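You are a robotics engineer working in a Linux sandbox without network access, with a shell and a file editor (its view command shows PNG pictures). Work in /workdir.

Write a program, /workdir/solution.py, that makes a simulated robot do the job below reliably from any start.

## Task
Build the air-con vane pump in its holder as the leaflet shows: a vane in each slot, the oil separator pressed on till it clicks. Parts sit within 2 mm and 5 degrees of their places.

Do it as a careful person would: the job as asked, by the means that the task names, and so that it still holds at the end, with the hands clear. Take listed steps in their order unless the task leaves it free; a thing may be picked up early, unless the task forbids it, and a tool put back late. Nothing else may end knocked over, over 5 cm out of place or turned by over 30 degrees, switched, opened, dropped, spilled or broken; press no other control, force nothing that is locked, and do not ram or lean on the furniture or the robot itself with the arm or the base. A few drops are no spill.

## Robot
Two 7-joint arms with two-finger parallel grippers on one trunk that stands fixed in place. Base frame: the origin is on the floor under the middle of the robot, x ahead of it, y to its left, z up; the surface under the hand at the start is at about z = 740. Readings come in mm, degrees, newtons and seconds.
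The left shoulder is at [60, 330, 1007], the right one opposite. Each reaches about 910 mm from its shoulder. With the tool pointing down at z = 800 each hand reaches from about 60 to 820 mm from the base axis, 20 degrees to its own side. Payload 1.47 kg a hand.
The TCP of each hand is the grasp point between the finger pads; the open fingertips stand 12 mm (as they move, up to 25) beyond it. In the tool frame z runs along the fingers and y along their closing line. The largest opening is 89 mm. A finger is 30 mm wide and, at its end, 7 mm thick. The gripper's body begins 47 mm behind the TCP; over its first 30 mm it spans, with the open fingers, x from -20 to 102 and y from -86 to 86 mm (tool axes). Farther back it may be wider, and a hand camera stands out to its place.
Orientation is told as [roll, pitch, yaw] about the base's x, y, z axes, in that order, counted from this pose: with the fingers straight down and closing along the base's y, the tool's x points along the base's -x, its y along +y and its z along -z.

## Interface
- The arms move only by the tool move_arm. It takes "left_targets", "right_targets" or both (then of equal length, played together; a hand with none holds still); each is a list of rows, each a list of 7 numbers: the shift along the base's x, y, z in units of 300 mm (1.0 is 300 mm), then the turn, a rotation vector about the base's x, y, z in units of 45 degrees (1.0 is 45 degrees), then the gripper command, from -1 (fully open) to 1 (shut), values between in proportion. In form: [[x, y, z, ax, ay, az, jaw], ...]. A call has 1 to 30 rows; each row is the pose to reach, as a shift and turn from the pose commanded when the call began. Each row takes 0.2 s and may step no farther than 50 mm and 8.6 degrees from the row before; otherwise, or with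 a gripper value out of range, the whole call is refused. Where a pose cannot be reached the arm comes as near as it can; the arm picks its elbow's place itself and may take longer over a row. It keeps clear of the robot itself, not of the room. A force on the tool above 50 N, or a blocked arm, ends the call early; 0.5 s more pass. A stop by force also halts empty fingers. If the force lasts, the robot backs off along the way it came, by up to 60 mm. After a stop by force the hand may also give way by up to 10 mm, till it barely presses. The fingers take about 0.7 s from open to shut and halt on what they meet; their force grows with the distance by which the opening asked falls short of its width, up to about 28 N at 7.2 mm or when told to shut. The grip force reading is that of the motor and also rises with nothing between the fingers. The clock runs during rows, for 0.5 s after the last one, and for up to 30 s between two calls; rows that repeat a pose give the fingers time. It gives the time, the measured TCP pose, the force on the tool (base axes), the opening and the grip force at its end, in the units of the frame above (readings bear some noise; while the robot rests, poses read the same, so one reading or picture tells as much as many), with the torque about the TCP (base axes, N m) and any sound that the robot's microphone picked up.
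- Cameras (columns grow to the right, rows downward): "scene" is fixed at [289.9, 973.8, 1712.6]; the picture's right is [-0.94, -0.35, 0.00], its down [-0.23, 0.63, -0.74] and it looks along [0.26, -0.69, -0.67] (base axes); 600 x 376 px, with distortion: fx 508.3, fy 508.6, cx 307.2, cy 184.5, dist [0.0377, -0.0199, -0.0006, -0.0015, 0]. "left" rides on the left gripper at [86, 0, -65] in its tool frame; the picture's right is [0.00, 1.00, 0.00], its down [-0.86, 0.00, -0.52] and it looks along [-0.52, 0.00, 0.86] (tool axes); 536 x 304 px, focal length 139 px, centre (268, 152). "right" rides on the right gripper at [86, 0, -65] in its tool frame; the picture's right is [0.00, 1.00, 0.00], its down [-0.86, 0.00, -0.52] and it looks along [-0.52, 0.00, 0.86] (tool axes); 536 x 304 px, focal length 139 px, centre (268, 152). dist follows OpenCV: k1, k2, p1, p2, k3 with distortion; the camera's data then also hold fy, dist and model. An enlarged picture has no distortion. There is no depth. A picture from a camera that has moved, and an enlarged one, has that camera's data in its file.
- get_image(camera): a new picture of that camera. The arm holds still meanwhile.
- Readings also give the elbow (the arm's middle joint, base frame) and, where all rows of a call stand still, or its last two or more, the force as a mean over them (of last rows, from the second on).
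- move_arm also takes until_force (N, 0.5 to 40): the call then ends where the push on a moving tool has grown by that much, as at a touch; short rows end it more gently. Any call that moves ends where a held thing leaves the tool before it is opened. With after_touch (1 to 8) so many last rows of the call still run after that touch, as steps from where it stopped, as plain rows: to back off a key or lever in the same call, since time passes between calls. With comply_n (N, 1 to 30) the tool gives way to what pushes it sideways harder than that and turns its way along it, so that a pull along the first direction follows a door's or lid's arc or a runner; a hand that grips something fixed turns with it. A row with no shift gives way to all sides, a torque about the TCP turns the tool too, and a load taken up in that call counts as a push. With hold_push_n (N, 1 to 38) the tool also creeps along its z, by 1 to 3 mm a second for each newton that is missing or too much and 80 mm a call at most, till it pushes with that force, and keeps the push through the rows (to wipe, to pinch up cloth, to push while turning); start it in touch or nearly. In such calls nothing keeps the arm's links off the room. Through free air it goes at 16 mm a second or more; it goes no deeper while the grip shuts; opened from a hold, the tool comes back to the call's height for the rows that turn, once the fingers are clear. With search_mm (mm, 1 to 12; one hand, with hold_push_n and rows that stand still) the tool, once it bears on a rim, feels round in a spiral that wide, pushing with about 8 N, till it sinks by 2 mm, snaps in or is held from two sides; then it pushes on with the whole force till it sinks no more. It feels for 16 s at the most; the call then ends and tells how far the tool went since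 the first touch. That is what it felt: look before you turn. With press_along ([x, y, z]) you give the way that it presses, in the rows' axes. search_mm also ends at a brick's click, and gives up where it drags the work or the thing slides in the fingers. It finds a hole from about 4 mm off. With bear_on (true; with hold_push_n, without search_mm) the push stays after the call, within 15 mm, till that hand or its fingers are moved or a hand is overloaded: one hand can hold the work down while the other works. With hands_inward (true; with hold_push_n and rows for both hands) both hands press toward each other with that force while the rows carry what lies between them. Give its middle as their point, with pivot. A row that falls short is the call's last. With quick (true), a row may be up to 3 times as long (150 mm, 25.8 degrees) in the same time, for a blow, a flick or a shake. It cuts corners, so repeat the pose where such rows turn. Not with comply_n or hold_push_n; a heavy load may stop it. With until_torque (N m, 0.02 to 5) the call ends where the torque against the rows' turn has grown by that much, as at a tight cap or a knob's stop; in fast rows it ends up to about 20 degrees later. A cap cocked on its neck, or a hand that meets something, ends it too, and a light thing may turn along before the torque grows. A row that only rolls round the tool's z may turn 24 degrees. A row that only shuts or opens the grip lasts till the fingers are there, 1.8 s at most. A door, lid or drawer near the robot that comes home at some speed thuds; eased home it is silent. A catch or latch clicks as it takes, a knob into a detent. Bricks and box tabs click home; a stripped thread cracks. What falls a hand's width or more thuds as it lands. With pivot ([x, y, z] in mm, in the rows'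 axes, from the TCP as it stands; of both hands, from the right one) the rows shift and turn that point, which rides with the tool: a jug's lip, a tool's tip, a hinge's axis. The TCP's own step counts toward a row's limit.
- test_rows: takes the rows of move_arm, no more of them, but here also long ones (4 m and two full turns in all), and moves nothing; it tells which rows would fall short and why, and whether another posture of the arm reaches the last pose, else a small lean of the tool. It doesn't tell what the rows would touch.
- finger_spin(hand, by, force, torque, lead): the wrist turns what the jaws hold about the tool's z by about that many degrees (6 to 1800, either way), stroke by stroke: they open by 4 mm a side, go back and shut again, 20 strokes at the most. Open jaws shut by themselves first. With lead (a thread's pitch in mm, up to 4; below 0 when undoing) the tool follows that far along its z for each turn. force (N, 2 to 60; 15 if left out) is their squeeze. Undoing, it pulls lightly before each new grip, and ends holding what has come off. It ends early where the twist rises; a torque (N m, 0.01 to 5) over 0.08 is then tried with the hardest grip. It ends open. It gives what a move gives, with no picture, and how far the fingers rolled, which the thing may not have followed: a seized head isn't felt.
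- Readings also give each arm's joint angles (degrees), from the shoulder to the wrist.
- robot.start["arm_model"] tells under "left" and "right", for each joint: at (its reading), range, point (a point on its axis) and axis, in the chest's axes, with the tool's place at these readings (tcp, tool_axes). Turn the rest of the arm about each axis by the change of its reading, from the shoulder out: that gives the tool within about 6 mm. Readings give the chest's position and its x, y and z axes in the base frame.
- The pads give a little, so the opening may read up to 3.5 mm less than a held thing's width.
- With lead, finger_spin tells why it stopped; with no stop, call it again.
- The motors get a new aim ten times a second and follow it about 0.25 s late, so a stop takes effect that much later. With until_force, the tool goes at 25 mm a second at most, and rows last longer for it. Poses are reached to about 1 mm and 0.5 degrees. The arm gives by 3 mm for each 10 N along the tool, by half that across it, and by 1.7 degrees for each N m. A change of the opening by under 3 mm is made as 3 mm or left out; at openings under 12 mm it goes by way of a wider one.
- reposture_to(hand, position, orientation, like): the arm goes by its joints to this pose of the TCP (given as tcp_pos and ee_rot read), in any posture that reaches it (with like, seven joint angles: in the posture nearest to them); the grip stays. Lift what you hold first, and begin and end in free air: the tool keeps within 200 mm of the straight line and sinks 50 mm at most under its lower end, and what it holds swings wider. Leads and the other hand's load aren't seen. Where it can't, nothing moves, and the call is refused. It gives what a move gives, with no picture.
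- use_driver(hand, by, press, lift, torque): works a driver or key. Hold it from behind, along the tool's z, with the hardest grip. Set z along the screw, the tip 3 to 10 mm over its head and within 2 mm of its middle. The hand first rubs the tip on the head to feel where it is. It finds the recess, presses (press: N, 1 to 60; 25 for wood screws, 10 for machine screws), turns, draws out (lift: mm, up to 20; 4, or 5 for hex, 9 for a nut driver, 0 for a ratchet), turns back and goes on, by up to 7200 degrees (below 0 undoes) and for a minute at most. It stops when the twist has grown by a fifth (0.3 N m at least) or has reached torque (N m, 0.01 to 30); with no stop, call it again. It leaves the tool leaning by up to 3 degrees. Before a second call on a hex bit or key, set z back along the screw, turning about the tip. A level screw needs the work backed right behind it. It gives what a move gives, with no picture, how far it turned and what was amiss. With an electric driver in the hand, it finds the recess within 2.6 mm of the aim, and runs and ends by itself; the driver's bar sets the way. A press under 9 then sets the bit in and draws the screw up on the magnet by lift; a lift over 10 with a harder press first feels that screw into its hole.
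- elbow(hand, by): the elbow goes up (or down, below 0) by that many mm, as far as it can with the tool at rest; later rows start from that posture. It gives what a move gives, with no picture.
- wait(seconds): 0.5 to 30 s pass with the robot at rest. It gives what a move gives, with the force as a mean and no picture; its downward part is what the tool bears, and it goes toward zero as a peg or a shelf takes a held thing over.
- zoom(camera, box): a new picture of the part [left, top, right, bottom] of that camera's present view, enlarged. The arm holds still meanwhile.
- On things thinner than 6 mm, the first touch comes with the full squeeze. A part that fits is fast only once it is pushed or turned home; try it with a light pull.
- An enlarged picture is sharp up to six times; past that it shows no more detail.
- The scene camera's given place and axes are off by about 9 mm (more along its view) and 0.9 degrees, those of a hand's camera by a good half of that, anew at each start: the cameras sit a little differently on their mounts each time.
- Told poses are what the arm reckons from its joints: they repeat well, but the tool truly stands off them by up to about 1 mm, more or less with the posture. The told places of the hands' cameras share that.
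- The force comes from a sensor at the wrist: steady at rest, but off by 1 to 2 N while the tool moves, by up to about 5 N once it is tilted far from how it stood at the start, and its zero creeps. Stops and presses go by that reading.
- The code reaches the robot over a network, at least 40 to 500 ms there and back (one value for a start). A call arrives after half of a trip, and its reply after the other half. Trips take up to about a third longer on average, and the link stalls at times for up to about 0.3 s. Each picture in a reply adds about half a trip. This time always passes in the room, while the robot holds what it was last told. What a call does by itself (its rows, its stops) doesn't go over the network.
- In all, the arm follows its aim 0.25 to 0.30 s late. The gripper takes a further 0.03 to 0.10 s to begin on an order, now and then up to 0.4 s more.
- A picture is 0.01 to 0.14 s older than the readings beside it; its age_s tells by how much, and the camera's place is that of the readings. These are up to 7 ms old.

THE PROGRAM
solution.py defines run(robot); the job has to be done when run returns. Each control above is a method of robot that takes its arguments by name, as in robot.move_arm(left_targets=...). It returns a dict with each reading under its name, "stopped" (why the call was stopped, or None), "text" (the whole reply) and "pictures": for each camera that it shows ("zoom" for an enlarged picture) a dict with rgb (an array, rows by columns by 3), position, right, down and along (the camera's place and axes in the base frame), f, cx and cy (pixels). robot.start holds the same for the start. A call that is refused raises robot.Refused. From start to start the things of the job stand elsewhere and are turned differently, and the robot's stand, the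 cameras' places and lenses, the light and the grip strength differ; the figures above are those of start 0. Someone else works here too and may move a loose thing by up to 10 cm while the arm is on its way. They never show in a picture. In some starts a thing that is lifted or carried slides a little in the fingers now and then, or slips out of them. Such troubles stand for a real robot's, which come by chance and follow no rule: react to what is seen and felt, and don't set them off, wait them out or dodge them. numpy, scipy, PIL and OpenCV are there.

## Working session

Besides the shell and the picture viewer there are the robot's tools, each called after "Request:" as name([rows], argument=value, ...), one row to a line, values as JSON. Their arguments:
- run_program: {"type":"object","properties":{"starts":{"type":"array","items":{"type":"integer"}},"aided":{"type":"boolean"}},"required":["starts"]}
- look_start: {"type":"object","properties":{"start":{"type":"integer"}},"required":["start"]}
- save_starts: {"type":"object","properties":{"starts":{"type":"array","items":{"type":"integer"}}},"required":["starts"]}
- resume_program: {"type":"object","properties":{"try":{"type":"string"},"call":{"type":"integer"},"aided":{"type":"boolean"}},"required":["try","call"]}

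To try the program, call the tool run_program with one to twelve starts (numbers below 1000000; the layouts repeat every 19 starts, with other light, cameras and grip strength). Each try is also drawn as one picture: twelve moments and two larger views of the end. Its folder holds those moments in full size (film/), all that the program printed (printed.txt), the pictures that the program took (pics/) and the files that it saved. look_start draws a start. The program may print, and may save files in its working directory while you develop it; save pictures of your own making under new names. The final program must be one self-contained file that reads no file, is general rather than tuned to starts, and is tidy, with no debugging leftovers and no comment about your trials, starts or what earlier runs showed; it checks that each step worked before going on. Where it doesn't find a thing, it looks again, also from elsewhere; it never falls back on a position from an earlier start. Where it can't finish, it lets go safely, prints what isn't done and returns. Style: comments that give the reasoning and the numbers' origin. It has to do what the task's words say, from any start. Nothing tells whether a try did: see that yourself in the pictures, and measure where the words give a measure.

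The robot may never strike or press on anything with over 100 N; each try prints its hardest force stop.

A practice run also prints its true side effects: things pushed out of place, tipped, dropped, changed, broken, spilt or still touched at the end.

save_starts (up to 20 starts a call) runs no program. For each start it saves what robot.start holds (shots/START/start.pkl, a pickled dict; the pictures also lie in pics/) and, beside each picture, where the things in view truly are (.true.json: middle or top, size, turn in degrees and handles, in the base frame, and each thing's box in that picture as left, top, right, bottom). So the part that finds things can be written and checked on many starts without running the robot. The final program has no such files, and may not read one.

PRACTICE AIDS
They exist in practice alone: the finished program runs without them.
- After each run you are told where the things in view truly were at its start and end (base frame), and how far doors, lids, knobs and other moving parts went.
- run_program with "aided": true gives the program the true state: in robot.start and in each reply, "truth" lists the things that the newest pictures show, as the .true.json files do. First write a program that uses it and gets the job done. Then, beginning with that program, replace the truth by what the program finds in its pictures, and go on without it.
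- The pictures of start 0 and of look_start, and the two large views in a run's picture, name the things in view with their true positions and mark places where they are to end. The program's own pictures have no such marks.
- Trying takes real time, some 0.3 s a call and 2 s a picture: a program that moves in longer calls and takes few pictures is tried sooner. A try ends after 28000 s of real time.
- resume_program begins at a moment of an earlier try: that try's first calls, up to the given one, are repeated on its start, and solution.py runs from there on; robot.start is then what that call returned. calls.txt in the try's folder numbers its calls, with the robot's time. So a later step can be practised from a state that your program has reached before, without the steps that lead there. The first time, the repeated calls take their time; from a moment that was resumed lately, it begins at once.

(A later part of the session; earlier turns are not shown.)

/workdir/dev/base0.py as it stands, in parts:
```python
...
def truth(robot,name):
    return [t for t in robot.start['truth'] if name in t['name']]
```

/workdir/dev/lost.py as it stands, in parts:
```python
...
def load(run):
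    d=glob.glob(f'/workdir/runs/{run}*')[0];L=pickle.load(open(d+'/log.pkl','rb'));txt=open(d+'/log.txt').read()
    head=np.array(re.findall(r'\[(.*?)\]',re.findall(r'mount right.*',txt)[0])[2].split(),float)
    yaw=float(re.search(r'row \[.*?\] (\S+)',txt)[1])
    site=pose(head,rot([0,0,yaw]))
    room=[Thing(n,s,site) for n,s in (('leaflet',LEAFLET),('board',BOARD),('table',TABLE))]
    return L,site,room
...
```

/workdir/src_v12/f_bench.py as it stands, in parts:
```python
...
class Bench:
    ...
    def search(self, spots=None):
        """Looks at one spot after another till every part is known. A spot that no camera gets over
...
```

View /workdir/runs/055_start187/film.png

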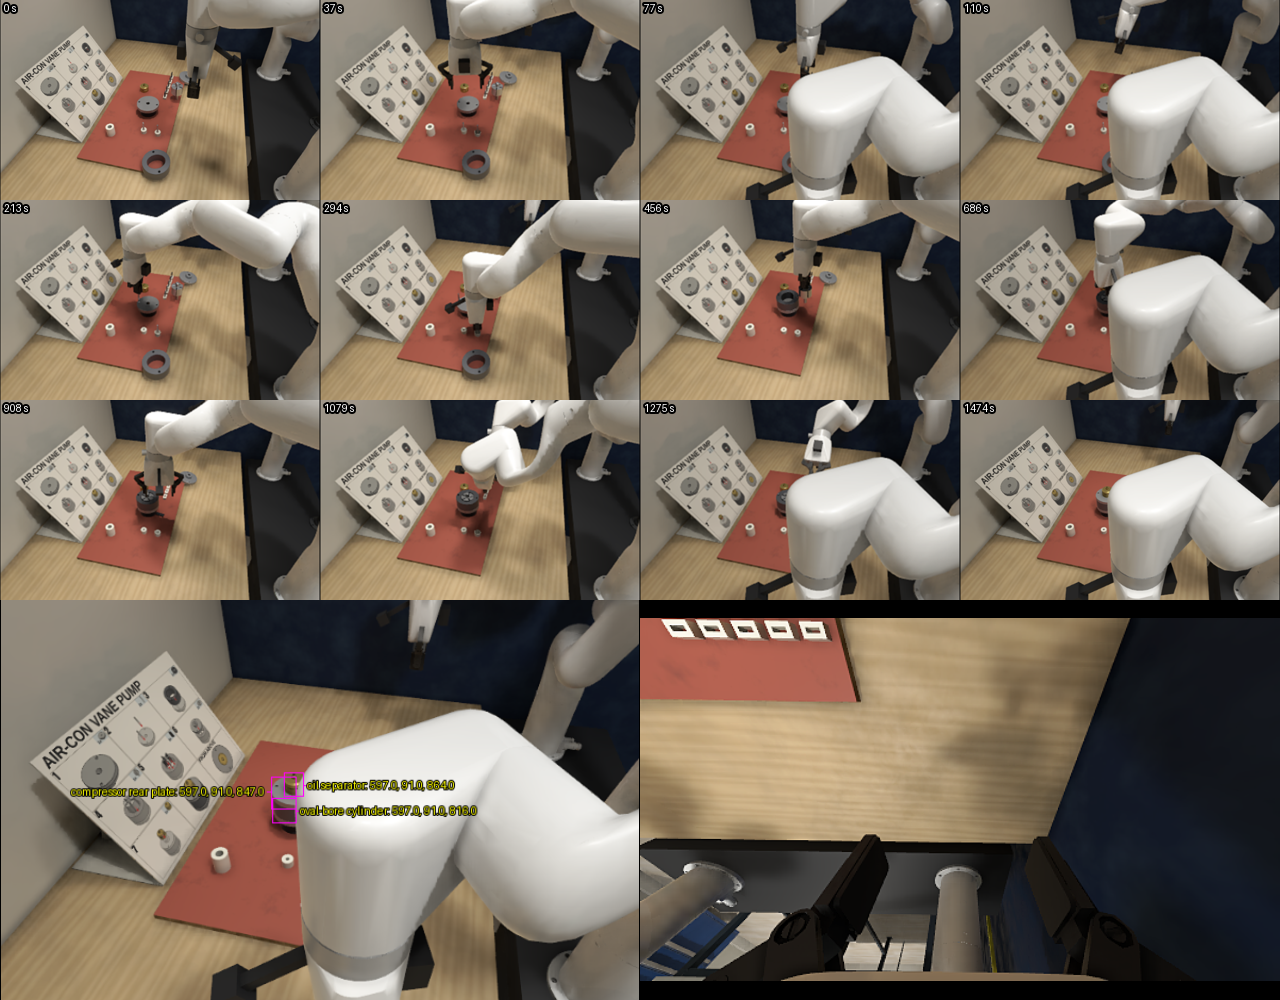

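```bash
cd /workdir; cat dev/t147.py; echo ------; cat dev/dbg.py; echo ------; cat dev/mkres.py; echo -----; cat dev/build.sh; echo ----; cat dev/ed.py; ls runs/052_start180
```

```text
import pickle,sys,glob,numpy as np
for r in sorted(sum([glob.glob(f'/workdir/runs/{a}*') for a in sys.argv[1:]],[])):
    T=pickle.load(open(f'{r}/truth.pkl','rb'))
    S={}
    for k,tr in T:
        ro=[t for t in tr if 'rotor' in t['name']]
        if not ro or abs(ro[0]['centre'][2]-805)>1: continue
        c=np.array(ro[0]['centre'])
        for t in tr:
            d=np.array(t['centre'])-c
            if t['name']=='sliding vane' and abs(d[2]-11)<1.5 and np.hypot(*d[:2])<26:
                s=int(round((np.degrees(np.arctan2(d[1],d[0]))+90)/72))%5
                S.setdefault(s,[]).append(np.hypot(*d[:2]))
    print(r[-8:],' | '.join(f'{-90+72*s}: {v[0]:.1f} {np.median(v):.1f} {v[-1]:.1f}' for s,v in sorted(S.items())))
------


# ======== debug hooks (never in the final program) ========
import pickle as _pk, time as _tm, sys as _sys, os as _os
np.set_printoptions(precision=2, suppress=True, linewidth=220)
_LOG = []
_F = open('log.txt', 'w')
_J = open('joints.txt', 'w')
_T = [0.0, 0]
def _fmt(w):
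    if isinstance(w, (float, np.floating)): return f'{w:.2f}'
    if isinstance(w, tuple): return '(' + ' '.join(_fmt(x) for x in w) + ')'
    return str(w).replace('\n', ' | ')
def note(*words):
    print(f'[{_T[0]:.0f}s c{_T[1]} v{len(_LOG) - 1}]', *[_fmt(w) for w in words], file=_F, flush=True)
_vi = View.__init__
def _vinit(s, picture, arm):
    _vi(s, picture, arm); s.idx = len(_LOG)
    _LOG.append(dict(pic=picture, side=arm.side, tool=arm.tool, gap=arm.gap, mount=arm.mount, cast=arm.cast, fits=[], call=_T[1]))
View.__init__ = _vinit
_rf = refine
_NAMES = {v: k for k, v in list(globals().items()) if isinstance(v, Shape)}
def refine(views, things, sigma, others=(), **k):
    before = [(_NAMES.get(t.shape), t.pose) for t in things]
    fr, sh = _rf(views, things, sigma, others, **k)
    for v in views:
        _LOG[v.idx]['tool2'] = v.tool
        _LOG[v.idx]['fits'].append(dict(before=before, after=fr, share=sh, others=[(_NAMES.get(t.shape), t.pose) for t in others if t not in things and t.shape in _NAMES]))
    return fr, sh
class _Rob:
    def __init__(s, r): s.r = r; s.start = r.start; s.Refused = r.Refused
    def __getattr__(s, n):
        f = getattr(s.r, n)
        def call(**k):
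            rep = f(**k); _T[1] += 1; _T[0] = rep.get('time', _T[0])
            if 'right_elbow' in rep:
                _ELB.append(rep['right_elbow'][1])
                print(_T[1], n, *[np.round(rep[f'{a}_{b}']).astype(int).tolist() for a in ('left', 'right') for b in ('tcp_pos', 'joint angles', 'elbow')], file=_J, flush=True)
            if 'left_wrist_torque' in rep: _TQ.update(left=np.array(rep['left_wrist_torque']), right=np.array(rep['right_wrist_torque']))
            if n != 'zoom':
                extra = [l for l in rep['text'].split('\n') if not l.startswith(('left_', 'right_', 'time', 'chest', 'stops so far'))]
                extra = [l for l in extra if 'joints allow a turn' not in l and 'changed by as much' not in l]
                if ''.join(extra).strip(): note('   #', n, ' '.join(extra)[:260])
            if 'truth' in rep and n == 'zoom': _TRUTH.append((len(_LOG), rep['truth']))
            return rep
        return call
_TQ = {}; _ELB = []; _TRUTH = []
_run = run
def run(robot):
    t0 = _tm.process_time()
    try:
        _run(_Rob(robot))
    except Exception:
        import traceback; note(traceback.format_exc()); print(traceback.format_exc()[-160:])
    finally:
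        note('end; cpu', _tm.process_time() - t0, 'elbow min y', min(_ELB))
        _pk.dump(_LOG, open('log.pkl', 'wb')); _pk.dump(_TRUTH, open('truth.pkl', 'wb'))
------
import sys,base64
run,body=sys.argv[1],sys.argv[2]
b=base64.b64encode(open(f'/workdir/runs/{run}/state.pkl','rb').read()).decode()
open('/workdir/dev/_res.py','w').write(f'''

import base64 as _b64
_ST = _pk.loads(_b64.b64decode("{b}"))
def _restore(robot):
    robot.start.setdefault('arm_model', _ST['model']); robot.start.setdefault('chest position', _ST['chest'])
    j = Job(robot)
    j.set_site(_ST['site']); j.head.pose = _ST['head']
    for p, f in zip(j.parts, _ST['parts']): p.pose = f
    j.fitted = j.parts[:_ST['fitted']]
    for p, f in zip([*j.pins, *j.vanes], _ST['holders']): j.holders[p] = Thing('holder', CUP if p.shape is PIN else BLOCK, f)
    j.fixtures = [*j.holders.values(), Thing("stand", STAND, j.site @ pose([*SPARE_STAND, BOARD_Z]))]
    for a, d in zip(j.arms, _ST['arms']):
        a.mount, a.cast, a.aim, a.jaw, a.parked = d['mount'], d['cast'], d['aim'], d['jaw'], d['parked']
    return j
def _radii():
    tr = _TRUTH[-1][1]
    c = np.array([t for t in tr if 'rotor' in t['name']][0]['centre'])
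    v = [np.array(t['centre']) - c for t in tr if t['name'] == 'sliding vane']
    return sorted((round(bearing(x)), round(float(np.hypot(*x[:2])), 1)) for x in v), [t['yaw'] for t in tr if 'cylinder' in t['name']]
'''+open(body).read())
-----
#!/bin/sh
# dev/build.sh [extra files...]: concatenates the sources into solution.py
cd /workdir && cat src/*.py "$@" > solution.py && python3 -m py_compile solution.py
----
def sub(f,a,b,n=1):
    f='/workdir/'+f; s=open(f).read(); assert a in s,(f,a); open(f,'w').write(s.replace(a,b,n))
def between(f,a,b,new):
    f='/workdir/'+f; s=open(f).read(); i=s.index(a); j=s.index(b,i) if b else len(s); open(f,'w').write(s[:i]+new+s[j:])
A,B,C,D,P,F,G=['src/'+n+'.py' for n in 'a_geometry b_vision c_arm d_find e_plan f_bench g_job'.split()]
calls.txt
film.png
joints.txt
log.txt
printed.txt
solution.py
state.pkl
truth.pkl
```

```bash
cd /workdir; cat src/c_arm.py | sed -n 1,420p
```

```text
# ------------------------------------------------------------------------------------------------
# One arm
# ------------------------------------------------------------------------------------------------

FINGERS_DOWN = np.diag([-1.0, 1.0, -1.0])
# From the arm model: the links' lengths, the angle by which the forearm's axis droops under the
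# line from elbow to wrist, and the wrist's place behind the TCP and beside the tool's axis.
UPPER_ARM, FOREARM, DROOP, WRIST_BACK, WRIST_ASIDE = 297.7, 351.2, 12.7, 247.0, 76.0
# The wrist's turn is counted from where the camera faces the elbow. The joint ends at 5 and 355
# degrees; near there, and with a straight wrist, the arm would swing its elbow far out.
TURN_RANGE, LEAST_BEND = (16.0, 344.0), 12.0
# The elbow's housing stands out this far from the joint's middle.
ELBOW_RADIUS = 90.0
# A hand keeps this far from where the other one waits: each camera stands out by 115 mm.
HANDS_APART = 240.0


def tool_axes(yaw, lean=(0, 0, 0)):
    return rot(lean) @ rot([0, 0, yaw]) @ FINGERS_DOWN


def lean_and_yaw(tool):
    lean = swing(-UP, tool[:3, 2])
    return lean, bearing(-(rot(-lean) @ tool[:3, 0]))


class Arm:
    def __init__(self, robot, side):
        self.robot, self.side, self.sign = robot, side, 1 if side == "left" else -1
        self.shoulder = np.array([60.0, 330.0 * self.sign, 1007.0])
        self.model = robot.start["arm_model"][side]
        self.mount, self.cast = NOMINAL_MOUNT, np.zeros(2, np.float32)
        self.held, self.grasp, self.width = None, None, 0.0
        self.home, self.keep_out, self.parked, self.heard_click = None, None, False, False
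        self.read(robot.start)
        self.aim, self.jaw = self.tool, 1 - 2 * min(self.gap / WIDEST, 1)

    def read(self, reply):
        def value(name):
            return np.array(reply[f"{self.side}_{name}"], float)

        angles = Rotation.from_euler("xyz", value("ee_rot"), degrees=True).as_matrix()
        self.tool = pose(value("tcp_pos"), angles @ FINGERS_DOWN)
        self.force, self.gap, self.joints = value("force"), float(value("finger_gap")), value("joint angles")
        self.stopped = reply["stopped"]
        self.heard_click |= bool(re.search("heard.*(snap|click)", reply["text"]))
        if self.held:
            self.held.pose = self.tool @ self.grasp

    def rest(self, seconds=0.5):
        self.read(self.robot.wait(seconds=seconds))

    # What the arm can reach

    def posture(self, tool):
        """With the elbow at its highest: how much farther the arm reaches, the wrist's turn and its bend."""
        axes, back = tool[:3, :3], tool[:3, 3] - WRIST_BACK * tool[:3, 2] - self.shoulder
        forearm = back @ axes
        for _ in range(3):
            span = back - WRIST_ASIDE * (axes[:, :2] @ forearm[:2]) / max(length(forearm[:2]), 1e-6)
            far, level = length(span), length(span[:2])
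            at_wrist = np.arccos(min((far ** 2 + FOREARM ** 2 - UPPER_ARM ** 2) / (2 * far * FOREARM), 1))
            pitch = np.arctan2(span[2], level) - at_wrist - np.radians(DROOP)
            forearm = np.array([*(span[:2] * np.cos(pitch) / level), np.sin(pitch)]) @ axes
        return UPPER_ARM + FOREARM - far, self.sign * bearing(-forearm) % 360, np.degrees(np.arccos(forearm[2]))

    def wrist_turn(self, tool):
        return self.posture(tool)[1]

    def strain(self, tool):
        """What this pose costs: nothing in the middle of the joints' ranges, endless beyond them."""
        spare, turn, bend = self.posture(tool)
        apart = min(length((tool[:3, 3] - back * tool[:3, 2] - self.keep_out)[:2]) for back in (0, WRIST_BACK))
        margin = min(spare - 8, turn - TURN_RANGE[0], TURN_RANGE[1] - turn, bend - LEAST_BEND, apart - HANDS_APART)
        if margin < 0:
            return np.inf
        # A part seldom sits in the fingers just as planned, so the last 4 mm or degrees are dear.
        return (0.6 * max(30 - spare, 0) + 0.02 * max(150 - spare, 0) + 0.3 * max(abs(turn - 180) - 135, 0)
                + 0.8 * max(32 - bend, 0) + 5 * max(4 - margin, 0))

    def reaches(self, tool):
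        return self.strain(tool) < 14

    # Moving

    def send(self, changes, **options):
        """One call of move_arm, which counts shifts in units of 300 mm and turns in units of 45 degrees."""
        rows = [[*(change[:3] / 300), *(change[3:] / 45), self.jaw] for change in changes]
        self.read(self.robot.move_arm(**{f"{self.side}_targets": np.array(rows).tolist()}, **options))

    def play(self, frames, **options):
        """Goes through these tool poses; tells whether it came to the last."""
        for first in range(0, len(frames), 30):
            part = frames[first:first + 30]
            self.send([difference(frame, self.aim) for frame in part], **options)
            self.aim = part[-1]
            # Poses are reached to about 1 mm and 0.5 degrees, less what the arm gives under a load.
            miss = difference(self.aim, self.tool)
            if self.stopped or length(miss[:3]) > 3 + 0.8 * length(self.force) or length(miss[3:]) > 3:
                self.aim = self.tool
                return False
        return True

    def straight(self, goal, step=25.0, **options):
        change = difference(goal, self.aim)
        count = int(max(length(change[:3]) / step, length(change[3:]) / 6)) + 1
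        return self.play([nudged(self.aim, change * (k + 1) / count) for k in range(count)], **options)

    def settle(self, goal, within=0.3):
        """Takes out what the joints' friction leaves of a move's error."""
        for _ in range(3):
            miss = difference(goal, self.tool)
            if length(miss[:3]) < within and length(miss[3:]) < 0.35:
                break
            self.aim = self.tool
            self.straight(goal)
        self.aim = goal

    def feel(self, height, force):
        """Goes straight down to that height, or till the push has grown by that force."""
        line = self.aim
        arrived = self.straight(raised(line, height - line[2, 3]), step=4, until_force=force)
        if not arrived:
            self.aim = raised(line, self.tool[2, 3] - line[2, 3])
        return arrived

    def press(self, line, done):
        """Presses down along the line through this pose, harder and harder till done() says so.

        Under a push the arm sags by about 0.9 mm for each newton, slides outward by 0.24 mm and
        leans by 0.065 degrees. That is allowed for, and the rest is taken out between the steps.
        The tool yields to sideways forces, as the board would slide at about 20 N. The last steps
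        are the 38 N that a held push may have at most."""
        outward = heading(bearing(line[:3, 3] - self.shoulder))
        drift = np.r_[0.24 * outward, 0.065 * np.cross(outward, UP)]
        total, last, result = np.zeros(6), 0, False
        for force in (5, 9, 13, 17, 21, 25, 29, 33, 36, 38, 38):
            miss = difference(line, self.tool) + np.r_[0.4 * self.force, 0, 0, 0]
            step = 0.6 * miss * [1, 1, 0, 1, 1, 1] - (force - last) * drift
            self.send([step * share for share in (0.3, 0.6, 0.8, 1, 1, 1)], hold_push_n=force, press_along=[0, 0, -1])
            total, last = total + step, force
            note("press", force, difference(self.tool, line), self.force, self.stopped)
            result = done()
            if result or self.stopped:
                break
        if self.stopped:
            total, last = np.zeros(6), 0
        relief = np.r_[0.9 * last * UP, 0, 0, 0] - total
        self.send([relief * k / 5 for k in range(1, 6)] + [relief + np.r_[12 * UP, 0, 0, 0]])
        self.aim = self.tool
        return result

    def sweep(self, start, goal):
        """Poses from start to goal that go round the gap in the last joint's range."""
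        (lean_0, yaw_0), (lean_1, yaw_1) = lean_and_yaw(start), lean_and_yaw(goal)
        about = self.sign * (self.wrist_turn(goal) - 180 - self.joints[6])
        turn = about + wrapped(yaw_1 - yaw_0 - about)
        shift = goal[:3, 3] - start[:3, 3]
        # A row may go 50 mm and 8.6 degrees; the first and last two are shorter, to spare the grip.
        count = int(max(length(shift) / 42, (abs(turn) + length(lean_1 - lean_0)) / 8.2)) + 1
        paces = np.array([0.35, 0.7] + [1.0] * max(count - 2, 0) + [0.7, 0.35])
        return [pose(start[:3, 3] + shift * share, tool_axes(yaw_0 + turn * share, lean_0 + (lean_1 - lean_0) * share))
                for share in np.cumsum(paces) / paces.sum()]

    # The elbow

    def chain(self, joints):
        """By the arm model: a point on each joint's axis, the axes, and the tool's pose."""
        frame, points, axes = pose(self.robot.start["chest position"]), [], []
        for point, axis, angle in zip(self.model["point"], self.model["axis"], joints - self.model["at"]):
            points.append(apply(frame, point))
            axes.append(frame[:3, :3] @ axis)
            turn = rot(angle * np.array(axis))
            frame = frame @ pose(point - turn @ point, turn)
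        return np.array(points), np.array(axes), frame @ pose(self.model["tcp"], np.transpose(self.model["tool_axes"]))

    def foresee(self, joints, frames, partition):
        """The arm follows tool poses with the least motion of its joints, so its elbow drifts. Gives
        what that would cost from this posture on, and the elbow's least room to the partition."""
        low, high = np.array(self.model["range"]).T
        elbows, spare = [], []
        for frame in frames:
            for _ in range(2):
                points, axes, tool = self.chain(joints)
                rates = np.c_[np.radians(np.cross(axes, tool[:3, 3] - points)), axes].T
                joints = joints + np.clip(np.linalg.pinv(rates) @ difference(frame, tool), -20, 20)
            elbows.append(points[3])
            spare.append(np.minimum(joints - low, high - joints).min())
        room = partition.distance(np.array(elbows)).min() - ELBOW_RADIUS
        # All grasps are planned for an elbow in the upright plane through shoulder and wrist.
        aside = abs((points[3] - points[0]) @ heading(bearing(points[5] - points[0]) + 90))
        # With the upper arm upright, the first and third joints can wind up against each other.
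        wound = max(abs(joints[2]) - 50, 0)
        return aside + 2 * wound + 3 * max(60 - room, 0) + 8 * max(10 - min(spare), 0), room

    def elbow_swing(self, way):
        """The postures that the arm passes, 9 degrees apart, as its elbow swings with the tool at rest."""
        joints, step = self.joints, way * np.eye(7)[2]
        low, high = np.array(self.model["range"]).T
        postures = []
        while len(postures) < 64 and (joints > low + 2).all() and (joints < high - 2).all():
            postures.append(joints)
            points, axes, _ = self.chain(joints)
            # Seven joints and six ways to move the tool leave one blend that doesn't move it.
            blend = np.linalg.svd(np.c_[axes, np.cross(points, axes) / 500].T)[2][-1]
            step = 3 * blend * np.sign(blend @ step)
            joints = joints + step
        return postures[3::3]

    def ready_elbow(self, frames, partition):
        """Swings the elbow to where it is best placed for going through these poses, if that gains
        enough. It goes in stages of 27 degrees, so that the tool strays by no more than 5 mm."""
        cost, stages = self.foresee(self.joints, frames, partition)[0], []
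        least = cost - 40
        for way in (1, -1) if cost > 60 else ():
            postures = self.elbow_swing(way)
            for k, joints in enumerate(postures):
                cost = self.foresee(joints, frames, partition)[0] + k
                if cost < least:
                    least, stages = cost, postures[k % 3:k + 1:3]
        place = self.aim[:3, 3].tolist()
        angles = Rotation.from_matrix(self.aim[:3, :3] @ FINGERS_DOWN).as_euler("xyz", degrees=True).tolist()
        for joints in stages:
            try:
                self.read(self.robot.reposture_to(hand=self.side, position=place, orientation=angles,
                                                  like=joints.tolist()))
            except self.robot.Refused:
                break
            self.aim = self.tool

    def cross(self, frames, partition):
        """Goes through these poses, of which the first is the present one. Where the elbow would
        come near the partition on the way, it stops halfway and swings it in once more; where it
        would still run into it, the arm stays."""
        self.ready_elbow(frames, partition)
        present, room = (self.foresee(self.joints, way, partition)[1] for way in (frames[:1], frames))
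        if room < 25 and len(frames) > 4:
            half = len(frames) // 2
            return self.cross(frames[:half + 1], partition) and self.cross(frames[half:], partition)
        return room > min(present, 0) - 10 and self.play(frames)

    # The fingers

    def open_to(self, gap):
        jaw = 1 - 2 * gap / WIDEST
        if jaw != self.jaw:
            self.jaw = jaw
            self.play([self.aim])

    def check_grip(self):
        """Empty fingers shut, and the thinnest part is 4 mm wide."""
        if self.held and self.gap < self.width - 2.5:
            part, self.held = self.held, None
            raise Lost(f"the {part.name} has slipped out of the fingers")

    # Looking

    def look(self, points=None, margin=0.0, box=None):
        """An enlarged picture of these points and `margin` mm around them, or of a box of pixels."""
        self.rest()
        if box is None:
            seen = apply(inverse(self.tool @ self.mount), points)
            depth = np.maximum(seen[:, 2:], 20)
            pixels, around = PICTURE / 2 + FOCAL * seen[:, :2] / depth, FOCAL * margin / depth
            low, high = (pixels - around).min(axis=0), (pixels + around).max(axis=0)
            # Enlarged pictures gain detail up to six times.
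            half = PICTURE / 2 * np.clip(((high - low) / PICTURE).max(), 1 / 6, 0.9)
            middle = np.clip((low + high) / 2, half, PICTURE - half)
            box = [*(middle - half), *(middle + half)]
        reply = self.robot.zoom(camera=self.side, box=[float(edge) for edge in box])
        return View(reply["pictures"]["zoom"], self)
```

```bash
cd /workdir; grep -n "VANE\b\|ROTOR =\|CYLINDER =\|SLOT_ANGLES" -A1 src/a_geometry.py src/b_vision.py src/e_plan.py | head -90
```

```text
src/a_geometry.py:218:SLOT_ANGLES = [72.0 * k for k in range(5)]
src/a_geometry.py-219-
--
src/a_geometry.py:228:    for angle, side in itertools.product(SLOT_ANGLES, (-1, 1)):
src/a_geometry.py-229-        slot = [segment([9.5, side * 2.85, 76], [24.5, side * 2.85, 76]),
--
src/a_geometry.py:245:CYLINDER = Shape(
src/a_geometry.py-246-    [Round(46, 0, 36)],
--
src/a_geometry.py:251:ROTOR = Shape(
src/a_geometry.py-252-    [Round(7, 0, 94), Round(25, 40, 76)],
src/a_geometry.py:253:    [Box((9.4, 30), (-2.3, 2.3), (35, 80), spun(angle)) for angle in SLOT_ANGLES],
src/a_geometry.py-254-    edges=[circle(25, 76, step=1.2), circle(25, 40, step=2), circle(5.8, 94), circle(7, 92.8), circle(7, 1.2),
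--
src/a_geometry.py:258:VANE = Shape([VANE_BOX], edges=[Box((-7.35, 7.35), (-1.9, 1.9), (0.2, 35.3)).edges(0.9)])
src/a_geometry.py-259-PLATE = Shape(
--
src/a_geometry.py:305:    period = 180 if shape is VANE else shape.period or 0.01
src/a_geometry.py-306-    return frame @ spun(period * round(bearing(frame[:3, :3].T @ model[:3, 0]) / period))
--
src/e_plan.py:10:GRIPS = {PIN: (6, 37, 53), CYLINDER: (22, 13, 36), ROTOR: (14, 79, 93), VANE: (4, 24, 35.5),
src/e_plan.py-11-         PLATE: (32, 13.7, 26), SEPARATOR: (40, 4, 25)}
--
src/e_plan.py:14:SIDE_GRIPS = {PIN: [(6, 1, 53, (14, 40, 4, 50))], VANE: [(15, 1, 34.5, (3, 32.5, -4, 39.5))],
src/e_plan.py-15-              ROTOR: [(50, 40, 76, (57,)), (14, 1, 40, (22, 14))], SEPARATOR: [(40, 0, 25, (12,))]}
--
src/e_plan.py:48:    across = np.linspace(-7, 7, 8) if shape is VANE else [0.0]
src/e_plan.py-49-    face = np.array([(x, z) for x in across for z in np.linspace(low, high, 16)])
--
src/e_plan.py:68:    for angle in range(0, 360, 180 if shape is VANE else 15):
src/e_plan.py-69-        tips = [np.array([aside, 0, height])]
--
src/e_plan.py:87:        if shape is VANE:
src/e_plan.py-88-            across, width = (axes[:, 0], width) if abs(axes[2, 0]) < abs(axes[2, 1]) else (axes[:, 1], 4)
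--
src/e_plan.py:151:        for early in np.arange(14, 31, 2) if self.part.shape is VANE else [0]:
src/e_plan.py-152-            room = self.room(raised(goal @ grasp, early), width)
--
src/e_plan.py:238:        for share, aside in itertools.product((0, 0.7, -0.7), (0, 5, -5) if part.shape is VANE else [0]):
src/e_plan.py-239-            within = part.middle() + part.pose[:3, :3] @ [aside, 0, share * part.shape.middle[2]]
```

```bash
cd /workdir; sed -n 205,262p src/a_geometry.py; python3 dev/t147.py 052; grep -E "plan (.*)vane|down|inward|eased|dropped" runs/052_start184/log.txt | sed -n 5,60p | cut -c1-170
```

```text
                    foot = np.r_[wall.at, 0] + wall.radius * heading(bearing(to_eye) + sign * aside)
                    rows.append(segment(foot + (wall.bottom + 1) * UP, foot + (wall.top - 1) * UP))
        return np.vstack(rows)


# The pump's frame lies in the middle of the front head's top face. Its x runs through the two
# pin holes, away from the robot. Each part's own frame lies in the middle of its underside.
BOARD_Z, TABLE_Z = -46.0, -58.0
BOARD_X, BOARD_Y = (-120.0, 180.0), (-275.0, 275.0)
PIN_HOLES = [(38.0, 0.0), (-38.0, 0.0)]
PIN_CUPS = [(-15.0, 115.0), (-70.0, 115.0)]
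VANE_BLOCKS = [(-50.0, -100.0 - 38.0 * k) for k in range(5)]
SPARE_STAND = (105.0, 150.0)
SLOT_ANGLES = [72.0 * k for k in range(5)]


def countersunk(radius, z, at=(0, 0), chamfer=0.9):
    return np.vstack([circle(radius + chamfer, z, at), circle(radius, z - chamfer, at)])


def rotor_marks():
    """Each of the five slots is 4.5 wide, 5.7 at its chamfered mouth."""
    rows = []
    for angle, side in itertools.product(SLOT_ANGLES, (-1, 1)):
        slot = [segment([9.5, side * 2.85, 76], [24.5, side * 2.85, 76]),
                segment([9.5, side * 2.25, 75.4], [24.5, side * 2.25, 75.4]),
                segment([9.5, side * 2.25, 40], [24.5, side * 2.25, 40]),
                segment([24.9, side * 2.25, 41], [24.9, side * 2.25, 75], 3)]
        rows.append(moved_edges(spun(angle), np.vstack(slot)))
    return rows


HEAD = Shape(
    [Round(46, -16, 0), Round(35, BOARD_Z, -16)],
    [Round(7.2, -50, 5)] + [Round(3.2, -9, 5, at) for at in PIN_HOLES],
    edges=[circle(46, -0.4), countersunk(7.2, 0)],
    marks=[countersunk(3.2, 0, at) for at in PIN_HOLES], period=180)
PIN = Shape(
    [Round(3, 0, 54)],
    edges=[circle(2.3, 54), circle(3, 53.2), circle(3, 0.8), circle(2.3, 0)], walls=[Round(3, 0, 54)])
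CYLINDER = Shape(
    [Round(46, 0, 36)],
    [Round(25.6, -5, 41, radius_y=30.3)] + [Round(3.2, -5, 41, at) for at in PIN_HOLES],
    edges=[circle(45.7, 35.9), circle(46, 0.4, step=3)],
    marks=[circle(26.0, 36, radius_y=30.7)] + [countersunk(3.2, 36, at, 0.7) for at in PIN_HOLES],
    walls=[Round(46, 0, 36)], period=180)
ROTOR = Shape(
    [Round(7, 0, 94), Round(25, 40, 76)],
    [Box((9.4, 30), (-2.3, 2.3), (35, 80), spun(angle)) for angle in SLOT_ANGLES],
    edges=[circle(25, 76, step=1.2), circle(25, 40, step=2), circle(5.8, 94), circle(7, 92.8), circle(7, 1.2),
           circle(5.8, 0)],
    marks=rotor_marks(), walls=[Round(7, 0, 40), Round(25, 40, 76), Round(7, 76, 94)], period=72)
VANE_BOX = Box((-7.5, 7.5), (-2, 2), (0, 35.5))
VANE = Shape([VANE_BOX], edges=[Box((-7.35, 7.35), (-1.9, 1.9), (0.2, 35.3)).edges(0.9)])
PLATE = Shape(
    [Round(46, 0, 12), Round(16, 12, 26)],
    [Round(7.2, -5, 31)] + [Round(3.2, -5, 31, at) for at in PIN_HOLES],
    edges=[circle(45.8, 11.8), circle(46, 0.4, step=3), circle(15.8, 25.9), circle(16, 12), circle(7.1, 26)],
start162 -90: 17.0 17.0 17.0 | -18: 16.8 16.8 16.8 | 54: 17.8 17.2 17.2 | 126: 19.4 19.4 19.4 | 198: 18.7 18.7 18.7
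start165 -90: 17.0 17.0 17.0 | -18: 17.1 17.1 17.1 | 54: 17.8 17.0 17.0 | 126: 17.2 15.8 15.8 | 198: 16.8 16.8 16.8
start172 -90: 17.0 17.0 17.0 | -18: 19.0 18.0 18.0 | 54: 16.4 16.4 17.2 | 126: 17.8 17.2 17.2 | 198: 17.7 17.7 17.7
start180 
start181 -90: 17.0 17.0 17.0 | -18: 18.0 18.0 18.0 | 54: 17.2 17.8 17.8 | 126: 16.6 16.6 17.5 | 198: 17.7 17.7 17.7
start182 -90: 17.0 17.0 17.0 | -18: 16.8 17.1 17.1 | 54: 18.4 18.4 18.4 | 126: 15.8 16.6 16.6 | 198: 17.7 17.7 17.7
start183 -90: 18.0 17.0 17.0 | -18: 18.0 17.7 17.7 | 54: 19.4 19.4 19.4 | 126: 17.2 17.2 17.2 | 198: 17.7 17.7 17.7
start184 -90: 17.1 17.0 17.0 | -18: 17.1 16.6 17.1 | 54: 17.8 17.8 18.4 | 126: 18.9 18.4 18.4 | 198: 18.7 17.5 17.5
start185 -90: 18.0 18.0 18.0 | -18: 17.1 17.1 17.1 | 54: 17.2 17.0 17.0 | 126: 18.0 17.2 17.2 | 198: 17.7 16.8 16.8
start186 -90: 17.0 17.0 17.0 | -18: 17.7 17.7 17.7 | 54: 17.2 17.2 17.2 | 126: 18.6 18.6 18.6 | 198: 18.0 16.8 16.8
[499s c297 v53] plan vane 1 left [-6.    0.   48.75] 0.00 24 4
[538s c321 v56] down [-0.17  0.11 23.32  0.11 -0.12 -0.04] [-0.1  0.   0.3] short -0.68
[539s c322 v56] inward -1.67
[540s c323 v56] eased -0.02
[542s c325 v56] dropped 0.00
[546s c328 v56] plan vane 2 left [ 7.5   0.   48.75] 0.00 16 4
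[584s c352 v59] down [ 0.2  -0.41 15.48  0.02  0.42  0.21] [ 0.9  0.3 -0.7] short -0.52
[585s c353 v59] inward -1.32
[586s c354 v59] eased 0.40
[588s c356 v59] dropped 0.00
[592s c359 v59] plan vane 3 left [ 7.5   0.   48.75] 0.00 16 4
[644s c389 v63] down [ 0.22 -0.67 16.14 -0.23 -0.18  0.26] [ 0.   0.1 -0.2] short 0.14
[644s c390 v63] inward -2.43
[645s c391 v63] eased -0.17
[648s c393 v63] dropped 0.00
[652s c396 v63] plan vane 4 left [ 6.    0.   48.75] 0.00 24 4
[692s c420 v66] down [-0.48  0.25 23.49 -0.12 -0.04  0.1 ] [ 0.1 -0.4 -0.1] short -0.51
[692s c421 v66] inward -0.15
[693s c422 v66] inward -2.35
[694s c423 v66] eased -0.97
[696s c425 v66] dropped 0.00
[701s c428 v66] plan vane 5 right [-7.5   0.   48.75] 0.00 16 4
[741s c453 v69] down [ 0.4   0.69 15.63  0.32  0.18 -0.01] [0.3 0.2 0.5] short -0.37
[742s c454 v69] inward -1.25
[743s c455 v69] inward -3.53
[744s c456 v69] eased -2.14
[746s c458 v69] dropped 0.00
[786s c486 v73] down [ 0.02 -0.12  0.29  0.26 -0.14 -0.19] [2.5 1.2 4. ] short 0.29
[871s c534 v81] down [ 0.17  0.15 11.56  0.1   0.21 -0.08] [-0.4 -0.1 -0.1] short 11.56
[876s c539 v81] down [ 0.33  0.44 12.16 -0.32 -0.08  0.42] [ 0.   0.  -0.6] short 12.16
[881s c544 v81] down [ 0.01 -0.15  0.96  0.1   0.31 -0.08] [-0.6 -0.2  0.4] short 0.96
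```

```bash
cd /workdir; sed -n 1,200p src/e_plan.py; grep -n "def gripper" -B32 -A32 src/a_geometry.py
```

```text
# ------------------------------------------------------------------------------------------------
# Choosing a hand and a grasp
# ------------------------------------------------------------------------------------------------

# Width between the pads, and the stretch of the part's height that stays free in its place: the
# top of a pin or vane, the cylinder's wall (it is wider than the jaws), the rotor's stub, the
# plate's hub and the separator's body.
GRIPS = {PIN: (6, 37, 53), CYLINDER: (22, 13, 36), ROTOR: (14, 79, 93), VANE: (4, 24, 35.5),
         PLATE: (32, 13.7, 26), SEPARATOR: (40, 4, 25)}
# A part that lies on its side or head is taken across, and passed to the other hand: the width,
# the stretch that is so wide, and places along it that leave one of the GRIPS free.
SIDE_GRIPS = {PIN: [(6, 1, 53, (14, 40, 4, 50))], VANE: [(15, 1, 34.5, (3, 32.5, -4, 39.5))],
              ROTOR: [(50, 40, 76, (57,)), (14, 1, 40, (22, 14))], SEPARATOR: [(40, 0, 25, (12,))]}
PAD_HALF_WIDTH, PAD_LENGTH = 15.0, 36.0
# From this far over a grasp the fingertips are clear of the part, and the camera sees all of it.
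HOVER = 55.0


class Plan:
    """A hand, its pose in the part's frame and the width that it holds. If the part can go to its
    place like that: its goal there, and how far above the goal it is let go."""

    def __init__(self, arm, grasp, width, goal=None, early=0):
        self.arm, self.grasp, self.width, self.goal, self.early = arm, grasp, width, goal, early


def opening(width):
    """The opening with which the fingers pass a part of that width."""
    return min(width + (14 if width < 25 else 18), WIDEST)


def way_out(tool):
    """The steepest way up that runs along the pads."""
    return unit(UP - tool[2, 1] * tool[:3, 1])


def skimming(tool):
    """The shift back along the tool's axis that lifts the fingertips by 8 mm."""
    return 8 * tool[:3, 2] / tool[2, 2]


def holds(shape):
    """Ways to lay the pads on the part, cheapest first: (cost, tilt, place of the fingertips).
    The tool may tilt about the closing line, which lengthens the arm's reach."""
    _, low, high = GRIPS[shape]
    across = np.linspace(-7, 7, 8) if shape is VANE else [0.0]
    face = np.array([(x, z) for x in across for z in np.linspace(low, high, 16)])
    found = []
    for tilt in (0, 8, 16, 24, 32, 40, 48, 56) if shape is not CYLINDER else (0, 8, 16):
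        sine, cosine = np.sin(np.radians(tilt)), np.cos(np.radians(tilt))
        for aside in np.arange(-15, 12.1, 1.5) if shape is not CYLINDER else [0.0]:
            # A tilted tool's lowest edge is less sure of its height.
            tip = np.array([aside, low + PAD_HALF_WIDTH * sine + 0.04 * tilt * (shape is ROTOR)])
            sideways, back = (face - tip) @ [cosine, -sine], (face - tip) @ [sine, cosine]
            inside = np.minimum(PAD_HALF_WIDTH - np.abs(sideways), 4 * np.minimum(back + 0.5, PAD_LENGTH - back))
            contact = np.clip(inside / 5, 0, 1).mean()
            if contact > 0.45:
                cost = tilt + 30 * (1 - contact) + 0.2 * abs(sideways.mean())
                found += [(cost, sign * tilt, sign * tip[0], tip[1]) for sign in ((1, -1) if tilt else (1,))]
    return sorted(found)


def grasps(shape, tilt, aside, height):
    """All round the part: the tool's pose in the part's frame, and the width it will hold."""
    width, axes = GRIPS[shape][0], rot([0, tilt, 0]) @ FINGERS_DOWN
    for angle in range(0, 360, 180 if shape is VANE else 15):
        tips = [np.array([aside, 0, height])]
        if shape is CYLINDER:
            # The inner pad lies in the oval bore as a chord, with both of its edges on the wall.
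            radii, along, out = np.array([25.6, 30.3]), heading(angle)[:2], heading(angle + 90)[:2]
            chord = radii ** 2 * out / length(radii * out) * np.sqrt(1 - (PAD_HALF_WIDTH * length(along / radii)) ** 2)
            width = 46 - chord @ out
            tips = [np.array([side * chord @ along, side * (46 - width / 2), height]) for side in (1, -1)]
        for tip in tips:
            yield spun(angle) @ pose(tip - axes[:, 2] * fingertip(width), axes), width


def side_grasps(part):
    """Ways to take a lying part from above: (cost, tool pose at its deepest, width, points that the
    pads may touch). Last come a pin's or vane's ends, which serve only to lay it down elsewhere."""
    shape, axes = part.shape, part.pose[:3, :3]
    level = across = unit(np.cross(axes[:, 2], UP))
    families = []
    for width, low, high, places in SIDE_GRIPS[shape]:
        if shape is VANE:
            across, width = (axes[:, 0], width) if abs(axes[2, 0]) < abs(axes[2, 1]) else (axes[:, 1], 4)
        line = apply(part.pose, np.outer(np.arange(low, high), UP))
        # The rotor is heavy, so it matters more how far from its middle it is held.
        rate = 1.3 if shape is ROTOR else 0.3
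        families += [(rate * abs(place - shape.middle[2]), apply(part.pose, place * UP), across, width, line)
                     for place in places]
    if shape in SMALL:
        line = part.middle() + np.outer(np.linspace(-2.5, 2.5, 12), level)
        families += [(70, part.middle() + aside * level, axes[:, 2], 2 * shape.middle[2], line)
                     for aside in (0, 12, -12)]
    # The tool may tilt about its closing line, and roll round a thick part as far as the ground lets it.
    tilts, rolls = (0, 10, -10, 20, -20, 32, -32), [0] if shape in SMALL else (0, 12, -12, 22, -22, 33, -33, 45, -45)
    for (cost, point, closing, width, line), side, tilt, roll in itertools.product(families, (1, -1), tilts, rolls):
        x = unit(np.cross(side * closing, -UP))
        tool = np.c_[x, side * closing, np.cross(x, side * closing)] @ rot([roll, 0, 0]) @ rot([0, tilt, 0])
        # The other hand comes over the free end, so body and camera should lean away from it.
        free_end = -axes[:, 2] if shape in SMALL and (point - part.middle()) @ axes[:, 2] > 0 else axes[:, 2]
        crowding = max((0.12 * tool[:, 0] - tool[:, 2]) @ free_end, 0)
        # The fingertips pass the middle by 10 mm; at a vane on its edge they stay over the block under it.
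        depth = (3 if width == 4 else 10) - fingertip(width)
        yield cost + abs(tilt) + abs(roll) + 160 * crowding, pose(point + depth * tool[:, 2], tool), width, line


class Planner:
    """Plans for one part. Tilt, poor contact, a strained arm, much turning and close neighbours
    all cost. The unit is a degree of the tool's tilt; the weights only rank what is feasible.
    `level` is the height of travel; `failed` lists hands and tool poses that have led nowhere."""

    def __init__(self, arms, part, things, level, failed):
        self.arms, self.part, self.level, self.failed = arms, part, level, failed
        self.others = [thing for thing in things if thing is not part]
        self.strains, self.rooms = {}, {}

    def strain(self, arm, tool, frame):
        """The cost of reaching this pose and the travel height over it, and the wrist's turn there."""
        key = arm.side, np.round(tool, 2).tobytes()
        if key not in self.strains:
            lowest = min(apply(frame, self.part.shape.points)[:, 2].min(), tool[2, 3] - 30)
            cost = arm.strain(tool)
            if cost < np.inf:
                cost = max(cost, arm.strain(raised(tool, max(self.level - lowest, HOVER))))
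                for one, bad in self.failed:
                    if one is arm and length(bad[:3, 3] - tool[:3, 3]) < 60:
                        cost += 8 + 25 * (length(difference(bad, tool)[3:]) < 25)
            self.strains[key] = cost, arm.wrist_turn(tool) if cost < np.inf else 0
        return self.strains[key]

    def room(self, tool, width):
        key = np.round(tool, 2).tobytes()
        if key not in self.rooms:
            self.rooms[key] = min(clearance(gripper(tool, gap), self.others, 10) for gap in (width, opening(width)))
        return self.rooms[key]

    def put_costs(self, arm, grasp, goals, turn):
        for goal in goals:
            cost, put_turn = self.strain(arm, goal @ grasp, goal)
            if cost < np.inf:
                yield cost + 0.03 * abs(put_turn - turn), goal

    def release(self, grasp, width, goal, margin):
        """(cost, how early to let go). A vane slides the last of its way alone, as the fingers
        can't follow it past the rotor's stub."""
        options = [(np.inf, 0)]
        for early in np.arange(14, 31, 2) if self.part.shape is VANE else [0]:
            room = self.room(raised(goal @ grasp, early), width)
            if room > margin:
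                options.append((0.7 * early + 3 * max(4 - room, 0) + 3 * max(early - 24, 0), early))
        return min(options)

    def for_held(self, arm, grasp, width, goals, turn, margin):
        """(cost, plan) that brings a part which is held like this to one of the goals."""
        least, best = np.inf, None
        for cost, goal in sorted(self.put_costs(arm, grasp, goals, turn), key=lambda option: option[0]):
            if cost < least:
                extra, early = self.release(grasp, width, goal, margin)
                if cost + extra < least:
                    least, best = cost + extra, Plan(arm, grasp, width, goal, early)
        return least, best

    def for_upright(self, goals):
        """The cheapest plan that takes the part straight to one of the goals, or None."""
        part, best, least = self.part, None, np.inf
        for hold_cost, *hold in holds(part.shape):
            if hold_cost > least:
                break
            options = []
            for (grasp, width), arm in itertools.product(list(grasps(part.shape, *hold)), self.arms):
                pick_cost, turn = self.strain(arm, part.pose @ grasp, part.pose)
                if pick_cost < np.inf:
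                    pick_cost += hold_cost + 3 * arm.parked + 0.01 * abs(turn - arm.joints[6] - 180)
                    options += [(pick_cost + cost, arm, grasp, width, goal)
                                for cost, goal in self.put_costs(arm, grasp, goals, turn)]
            for cost, arm, grasp, width, goal in sorted(options, key=lambda option: option[0]):
                if cost >= least:
                    break
                room = self.room(part.pose @ grasp, width)
                if room > 1.0:
                    extra, early = self.release(grasp, width, goal, 1.2)
                    if cost + extra + 2 * (10 - room) < least:
                        best, least = Plan(arm, grasp, width, goal, early), cost + extra + 2 * (10 - room)
        return best

    def for_lying(self):
        """The cheapest plan that lifts a lying part, or None. The fingers go as deep as the ground
        lets them; their pads end 2 mm short of their tips."""
        part, best, least = self.part, None, np.inf
        options = []
        for (cost, tool, width, line), arm in itertools.product(side_grasps(part), self.arms):
            cost += self.strain(arm, tool, part.pose)[0] + 0.01 * length(tool[:3, 3] - arm.shoulder)
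            options.append((cost, arm, tool, width, line))
        for cost, arm, tool, width, line in sorted(options, key=lambda option: option[0]):
            if cost >= least:
                break
312-
313-
314-def first_hits(things, starts, direction):
315-    """Where rays from these points meet the first thing. Each step is as long as the free room.
316-    Rays that miss the table end just under its height."""
317-    points = np.array(starts, float)
318-    for _ in range(70):
319-        room = np.min([points[..., 2] - TABLE_HEIGHT + 3] + [thing.distance(points) for thing in things], axis=0)
320-        if np.abs(room).max() < 0.001:
321-            break
322-        points += direction * np.where(room > 0.01, np.maximum(room, 1.5), room)[..., None]
323-    return points
324-
325-
326-def move_all(things, frame):
327-    """Moves the things as one body, till the first one has this pose."""
328-    move = frame @ inverse(things[0].pose)
329-    for thing in things:
330-        thing.pose = move @ thing.pose
331-
332-
333-# The gripper, in the tool frame. Fully open, it reads this wide.
334-WIDEST = 88.8
335-
336-
337-def fingertip(gap):
338-    """How far the fingertips stand beyond the TCP. They ride on links of 55 mm, which point
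339-    straight ahead at an opening of 18 mm; there the tips stand farthest out, by 25 mm."""
340-    return 25.2 - 55 + np.sqrt(55 ** 2 - ((gap - 18) / 2) ** 2)
341-
342-
343-@lru_cache(maxsize=64)
344:def gripper_shape(gap):
345-    """Each finger is a stack of boxes that widens from its pad toward its links."""
346-    tip, boxes = fingertip(gap), []
347-    for side in (-1, 1):
348-        for half_width, outer, back, front in ((15, 7, 40, 0), (8, 14, 40, 7), (15, 22, 56, 38),
349-                                               (9, 32, 70, 50), (9, 44, 100, 57)):
350-            boxes.append(Box((-half_width, half_width), (side * gap / 2, side * (gap / 2 + outer)),
351-                             (tip - back, tip - front)))
352-    body = Box((-34, 34), (-55, 55), (-160, -46))
353-    back_box = Box((-64, -34), (-25, 25), (-128, -78))
354-    wrist = Box((-48, 48), (-48, 48), (-290, -160))
355-    camera = Box((34, 115), (-22, 22), (-125, -54))
356-    boxes += [body, back_box, wrist, camera]
357-    outline = [np.c_[box.corners(), np.zeros((8, 3))] for box in boxes]
358-    return Shape(boxes, edges=outline + [boxes[0].edges(5), boxes[5].edges(5)])
359-
360-
361:def gripper(tool, gap):
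362-    return Thing("gripper", gripper_shape(float(gap)), tool)
363-
364-
365-def clearance(mover, things, enough=30.0):
366-    """Least distance between one thing and some others; from `enough` on it isn't told exactly."""
367-    least, own = enough, mover.points()
368-    low, high = own.min(axis=0) - enough, own.max(axis=0) + enough
369-    for thing in things:
370-        hull = apply(thing.pose, thing.shape.hull)
371-        if (hull.min(axis=0) < high).all() and (hull.max(axis=0) > low).all():
372-            least = min(least, thing.distance(own).min(), mover.distance(thing.points()[::2]).min())
373-    return least
```

```bash
cd /workdir; cat > dev/t150.py <<'E'
import pickle,sys,glob,re,numpy as np
rows=[]
for r in sorted(sum([glob.glob(f'/workdir/runs/{a}*') for a in sys.argv[1:]],[])):
    T=pickle.load(open(f'{r}/truth.pkl','rb'))
    S={}
    for k,tr in T:
        ro=[t for t in tr if 'rotor' in t['name']]
        if not ro or abs(ro[0]['centre'][2]-805)>1: continue
        c=np.array(ro[0]['centre'])
        for t in tr:
            d=np.array(t['centre'])-c
            if t['name']=='sliding vane' and abs(d[2]-11)<1.5 and np.hypot(*d[:2])<26:
                s=int(round((np.degrees(np.arctan2(d[1],d[0]))+90)/72))%5
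                S.setdefault(s,[]).append(np.hypot(*d[:2]))
    cur=None;info={}
    for l in open(f'{r}/log.txt'):
        m=re.search(r'plan vane (\d) (\w+) (\[.*\]) (\S+) (\S+)',l)
        if m: cur=int(m[1])-1; info[cur]=dict(plan=m.group(2,3,4,5),inw=[],eased=[])
        m=re.search(r'\] inward (\S+)',l)
        if m: info[cur]['inw'].append(float(m[1]))
        m=re.search(r'\] eased (\S+)',l)
        if m: info[cur]['eased'].append(float(m[1]))
    for s,v in sorted(S.items()):
        rows.append((np.mean(v),r[-3:],-90+72*s,info[s]))
for x in sorted(rows,key=lambda x:x[0]): print(f'{x[0]:.1f}',x[1],x[2],*x[3]['plan'],x[3]['inw'],x[3]['eased'])
E
python3 dev/t150.py 052
```

```text
16.3 165 126 left [ 6.    0.   48.75] 0.00 24 [-1.98] [-0.4]
16.5 182 126 right [ 7.5   0.   48.75] 0.00 24 [-2.27] [-0.77]
16.5 172 54 right [-21.75   0.    32.5 ] 90.00 0 [-0.38, -0.93, -2.75] [-1.66]
16.7 184 -18 left [ 7.5   0.   48.75] 0.00 16 [-1.32] [0.4]
16.8 165 198 right [-7.5   0.   48.75] 0.00 16 [-0.04, -1.23, -3.15] [-0.71]
16.8 162 -18 left [ 7.5   0.   48.75] 0.00 16 [-0.86, -2.58] [-0.83]
16.9 181 126 right [-6.    0.   48.75] 0.00 16 [-0.57, -2.41] [-1.3]
16.9 185 198 right [-7.5   0.   48.75] 0.00 24 [-0.53, -2.56] [-0.88]
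17.0 186 198 right [-6.    0.   48.75] 0.00 24 [-1.31] [0.26]
17.0 165 -90 left [-6.    0.   48.75] 0.00 24 [-0.91, -1.97] [-0.88]
17.0 182 -90 left [-6.    0.   48.75] 0.00 22 [-1.17, -2.69] [-1.24]
17.0 172 -90 left [ 7.5   0.   48.75] 0.00 16 [-1.18, -3.29] [-2.47]
17.0 181 -90 left [ 7.5   0.   48.75] 0.00 16 [-1.39] [-0.8]
17.0 186 -90 right [19.76 -0.   42.56] 62.84 0 [-0.94, -2.91] [-1.38]
17.0 162 -90 left [ 7.5  -0.   48.75] 0.00 16 [0.07, -1.89] [-0.97]
17.0 182 -18 left [ 7.5   0.   48.75] 0.00 16 [-1.82] [0.13]
17.1 184 -90 left [-6.    0.   48.75] 0.00 24 [-1.67] [-0.02]
17.1 185 54 right [ 7.5   0.   48.75] 0.00 24 [-2.68] [-0.57]
17.1 185 -18 right [ 7.5  -0.   48.75] 0.00 16 [-0.9, -2.57] [-1.29]
17.2 186 54 right [ 6.    0.   48.75] 0.00 24 [-0.44, -3.38] [-1.04]
17.2 183 126 left [ 0.   23.24  3.  ] 90.00 0 [-1.36] [-0.07]
17.2 162 54 right [-6.    0.   48.75] 0.00 24 [-2.01] [0.3]
17.3 165 -18 left [ 7.5   0.   48.75] 0.00 16 [-1.72] [-0.2]
17.4 183 -90 left [-6.    0.   48.75] 0.00 24 [-1.9] [0.54]
17.4 165 54 left [ 7.5   0.   48.75] 0.00 16 [-0.49, -2.95] [-1.05]
17.4 185 126 right [-6.    0.   48.75] 0.00 14 [-0.39, -1.88] [-1.09]
17.5 172 126 left [ 8.57 -0.   52.71] 24.00 24 [-0.15, -2.03] [-0.86]
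17.7 181 54 right [ 7.5   0.   48.75] 0.00 24 [0.22, -1.26, -5.05] [-1.03]
17.7 172 198 right [ 6.82  0.   51.93] 16.00 24 [-1.51] [-0.13]
17.7 181 198 right [-5.56  0.   50.6 ] 8.00 22 [-0.59, -2.31] [-0.84]
17.7 182 198 right [-7.5   0.   48.75] 0.00 16 [-0.19, -0.98, -2.79] [-0.88]
17.7 186 -18 right [ 7.5  -0.   48.75] 0.00 16 [-1.15, -2.86] [-1.18]
17.7 183 -18 left [ 7.5   0.   48.75] 0.00 16 [-1.08, -2.46] [-1.64]
17.8 183 198 left [21.75 -0.    3.  ] 90.00 0 [0.0, 0.01, -1.7] [0.2]
17.8 184 54 left [ 7.5   0.   48.75] 0.00 16 [-2.43] [-0.17]
18.0 184 198 right [-7.5   0.   48.75] 0.00 16 [-1.25, -3.53] [-2.14]
18.0 185 -90 left [ 7.5   0.   48.75] 0.00 16 [-1.11, -2.89] [-2.15]
18.0 181 -18 left [ 7.5   0.   48.75] 0.00 16 [-0.53, -3.78] [-0.83]
18.3 184 126 left [ 6.    0.   48.75] 0.00 24 [-0.15, -2.35] [-0.97]
18.4 172 -18 left [-2.56  0.   50.6 ] 8.00 24 [-0.67, -2.88] [-1.18]
18.4 182 54 left [10.94  0.   50.6 ] 8.00 16 [-2.08] [-1.11]
18.7 186 126 right [-6.    0.   48.75] 0.00 14 [-2.0] [-0.81]
18.7 162 198 right [-5.56  0.   50.6 ] 8.00 22 [-1.36] [0.48]
19.4 183 54 left [ 7.5   0.   48.75] 0.00 16 [-0.96, -2.88] [-0.8]
19.4 162 126 right [-6.    0.   48.75] 0.00 16 [-0.28, -2.92] [-0.9]
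```

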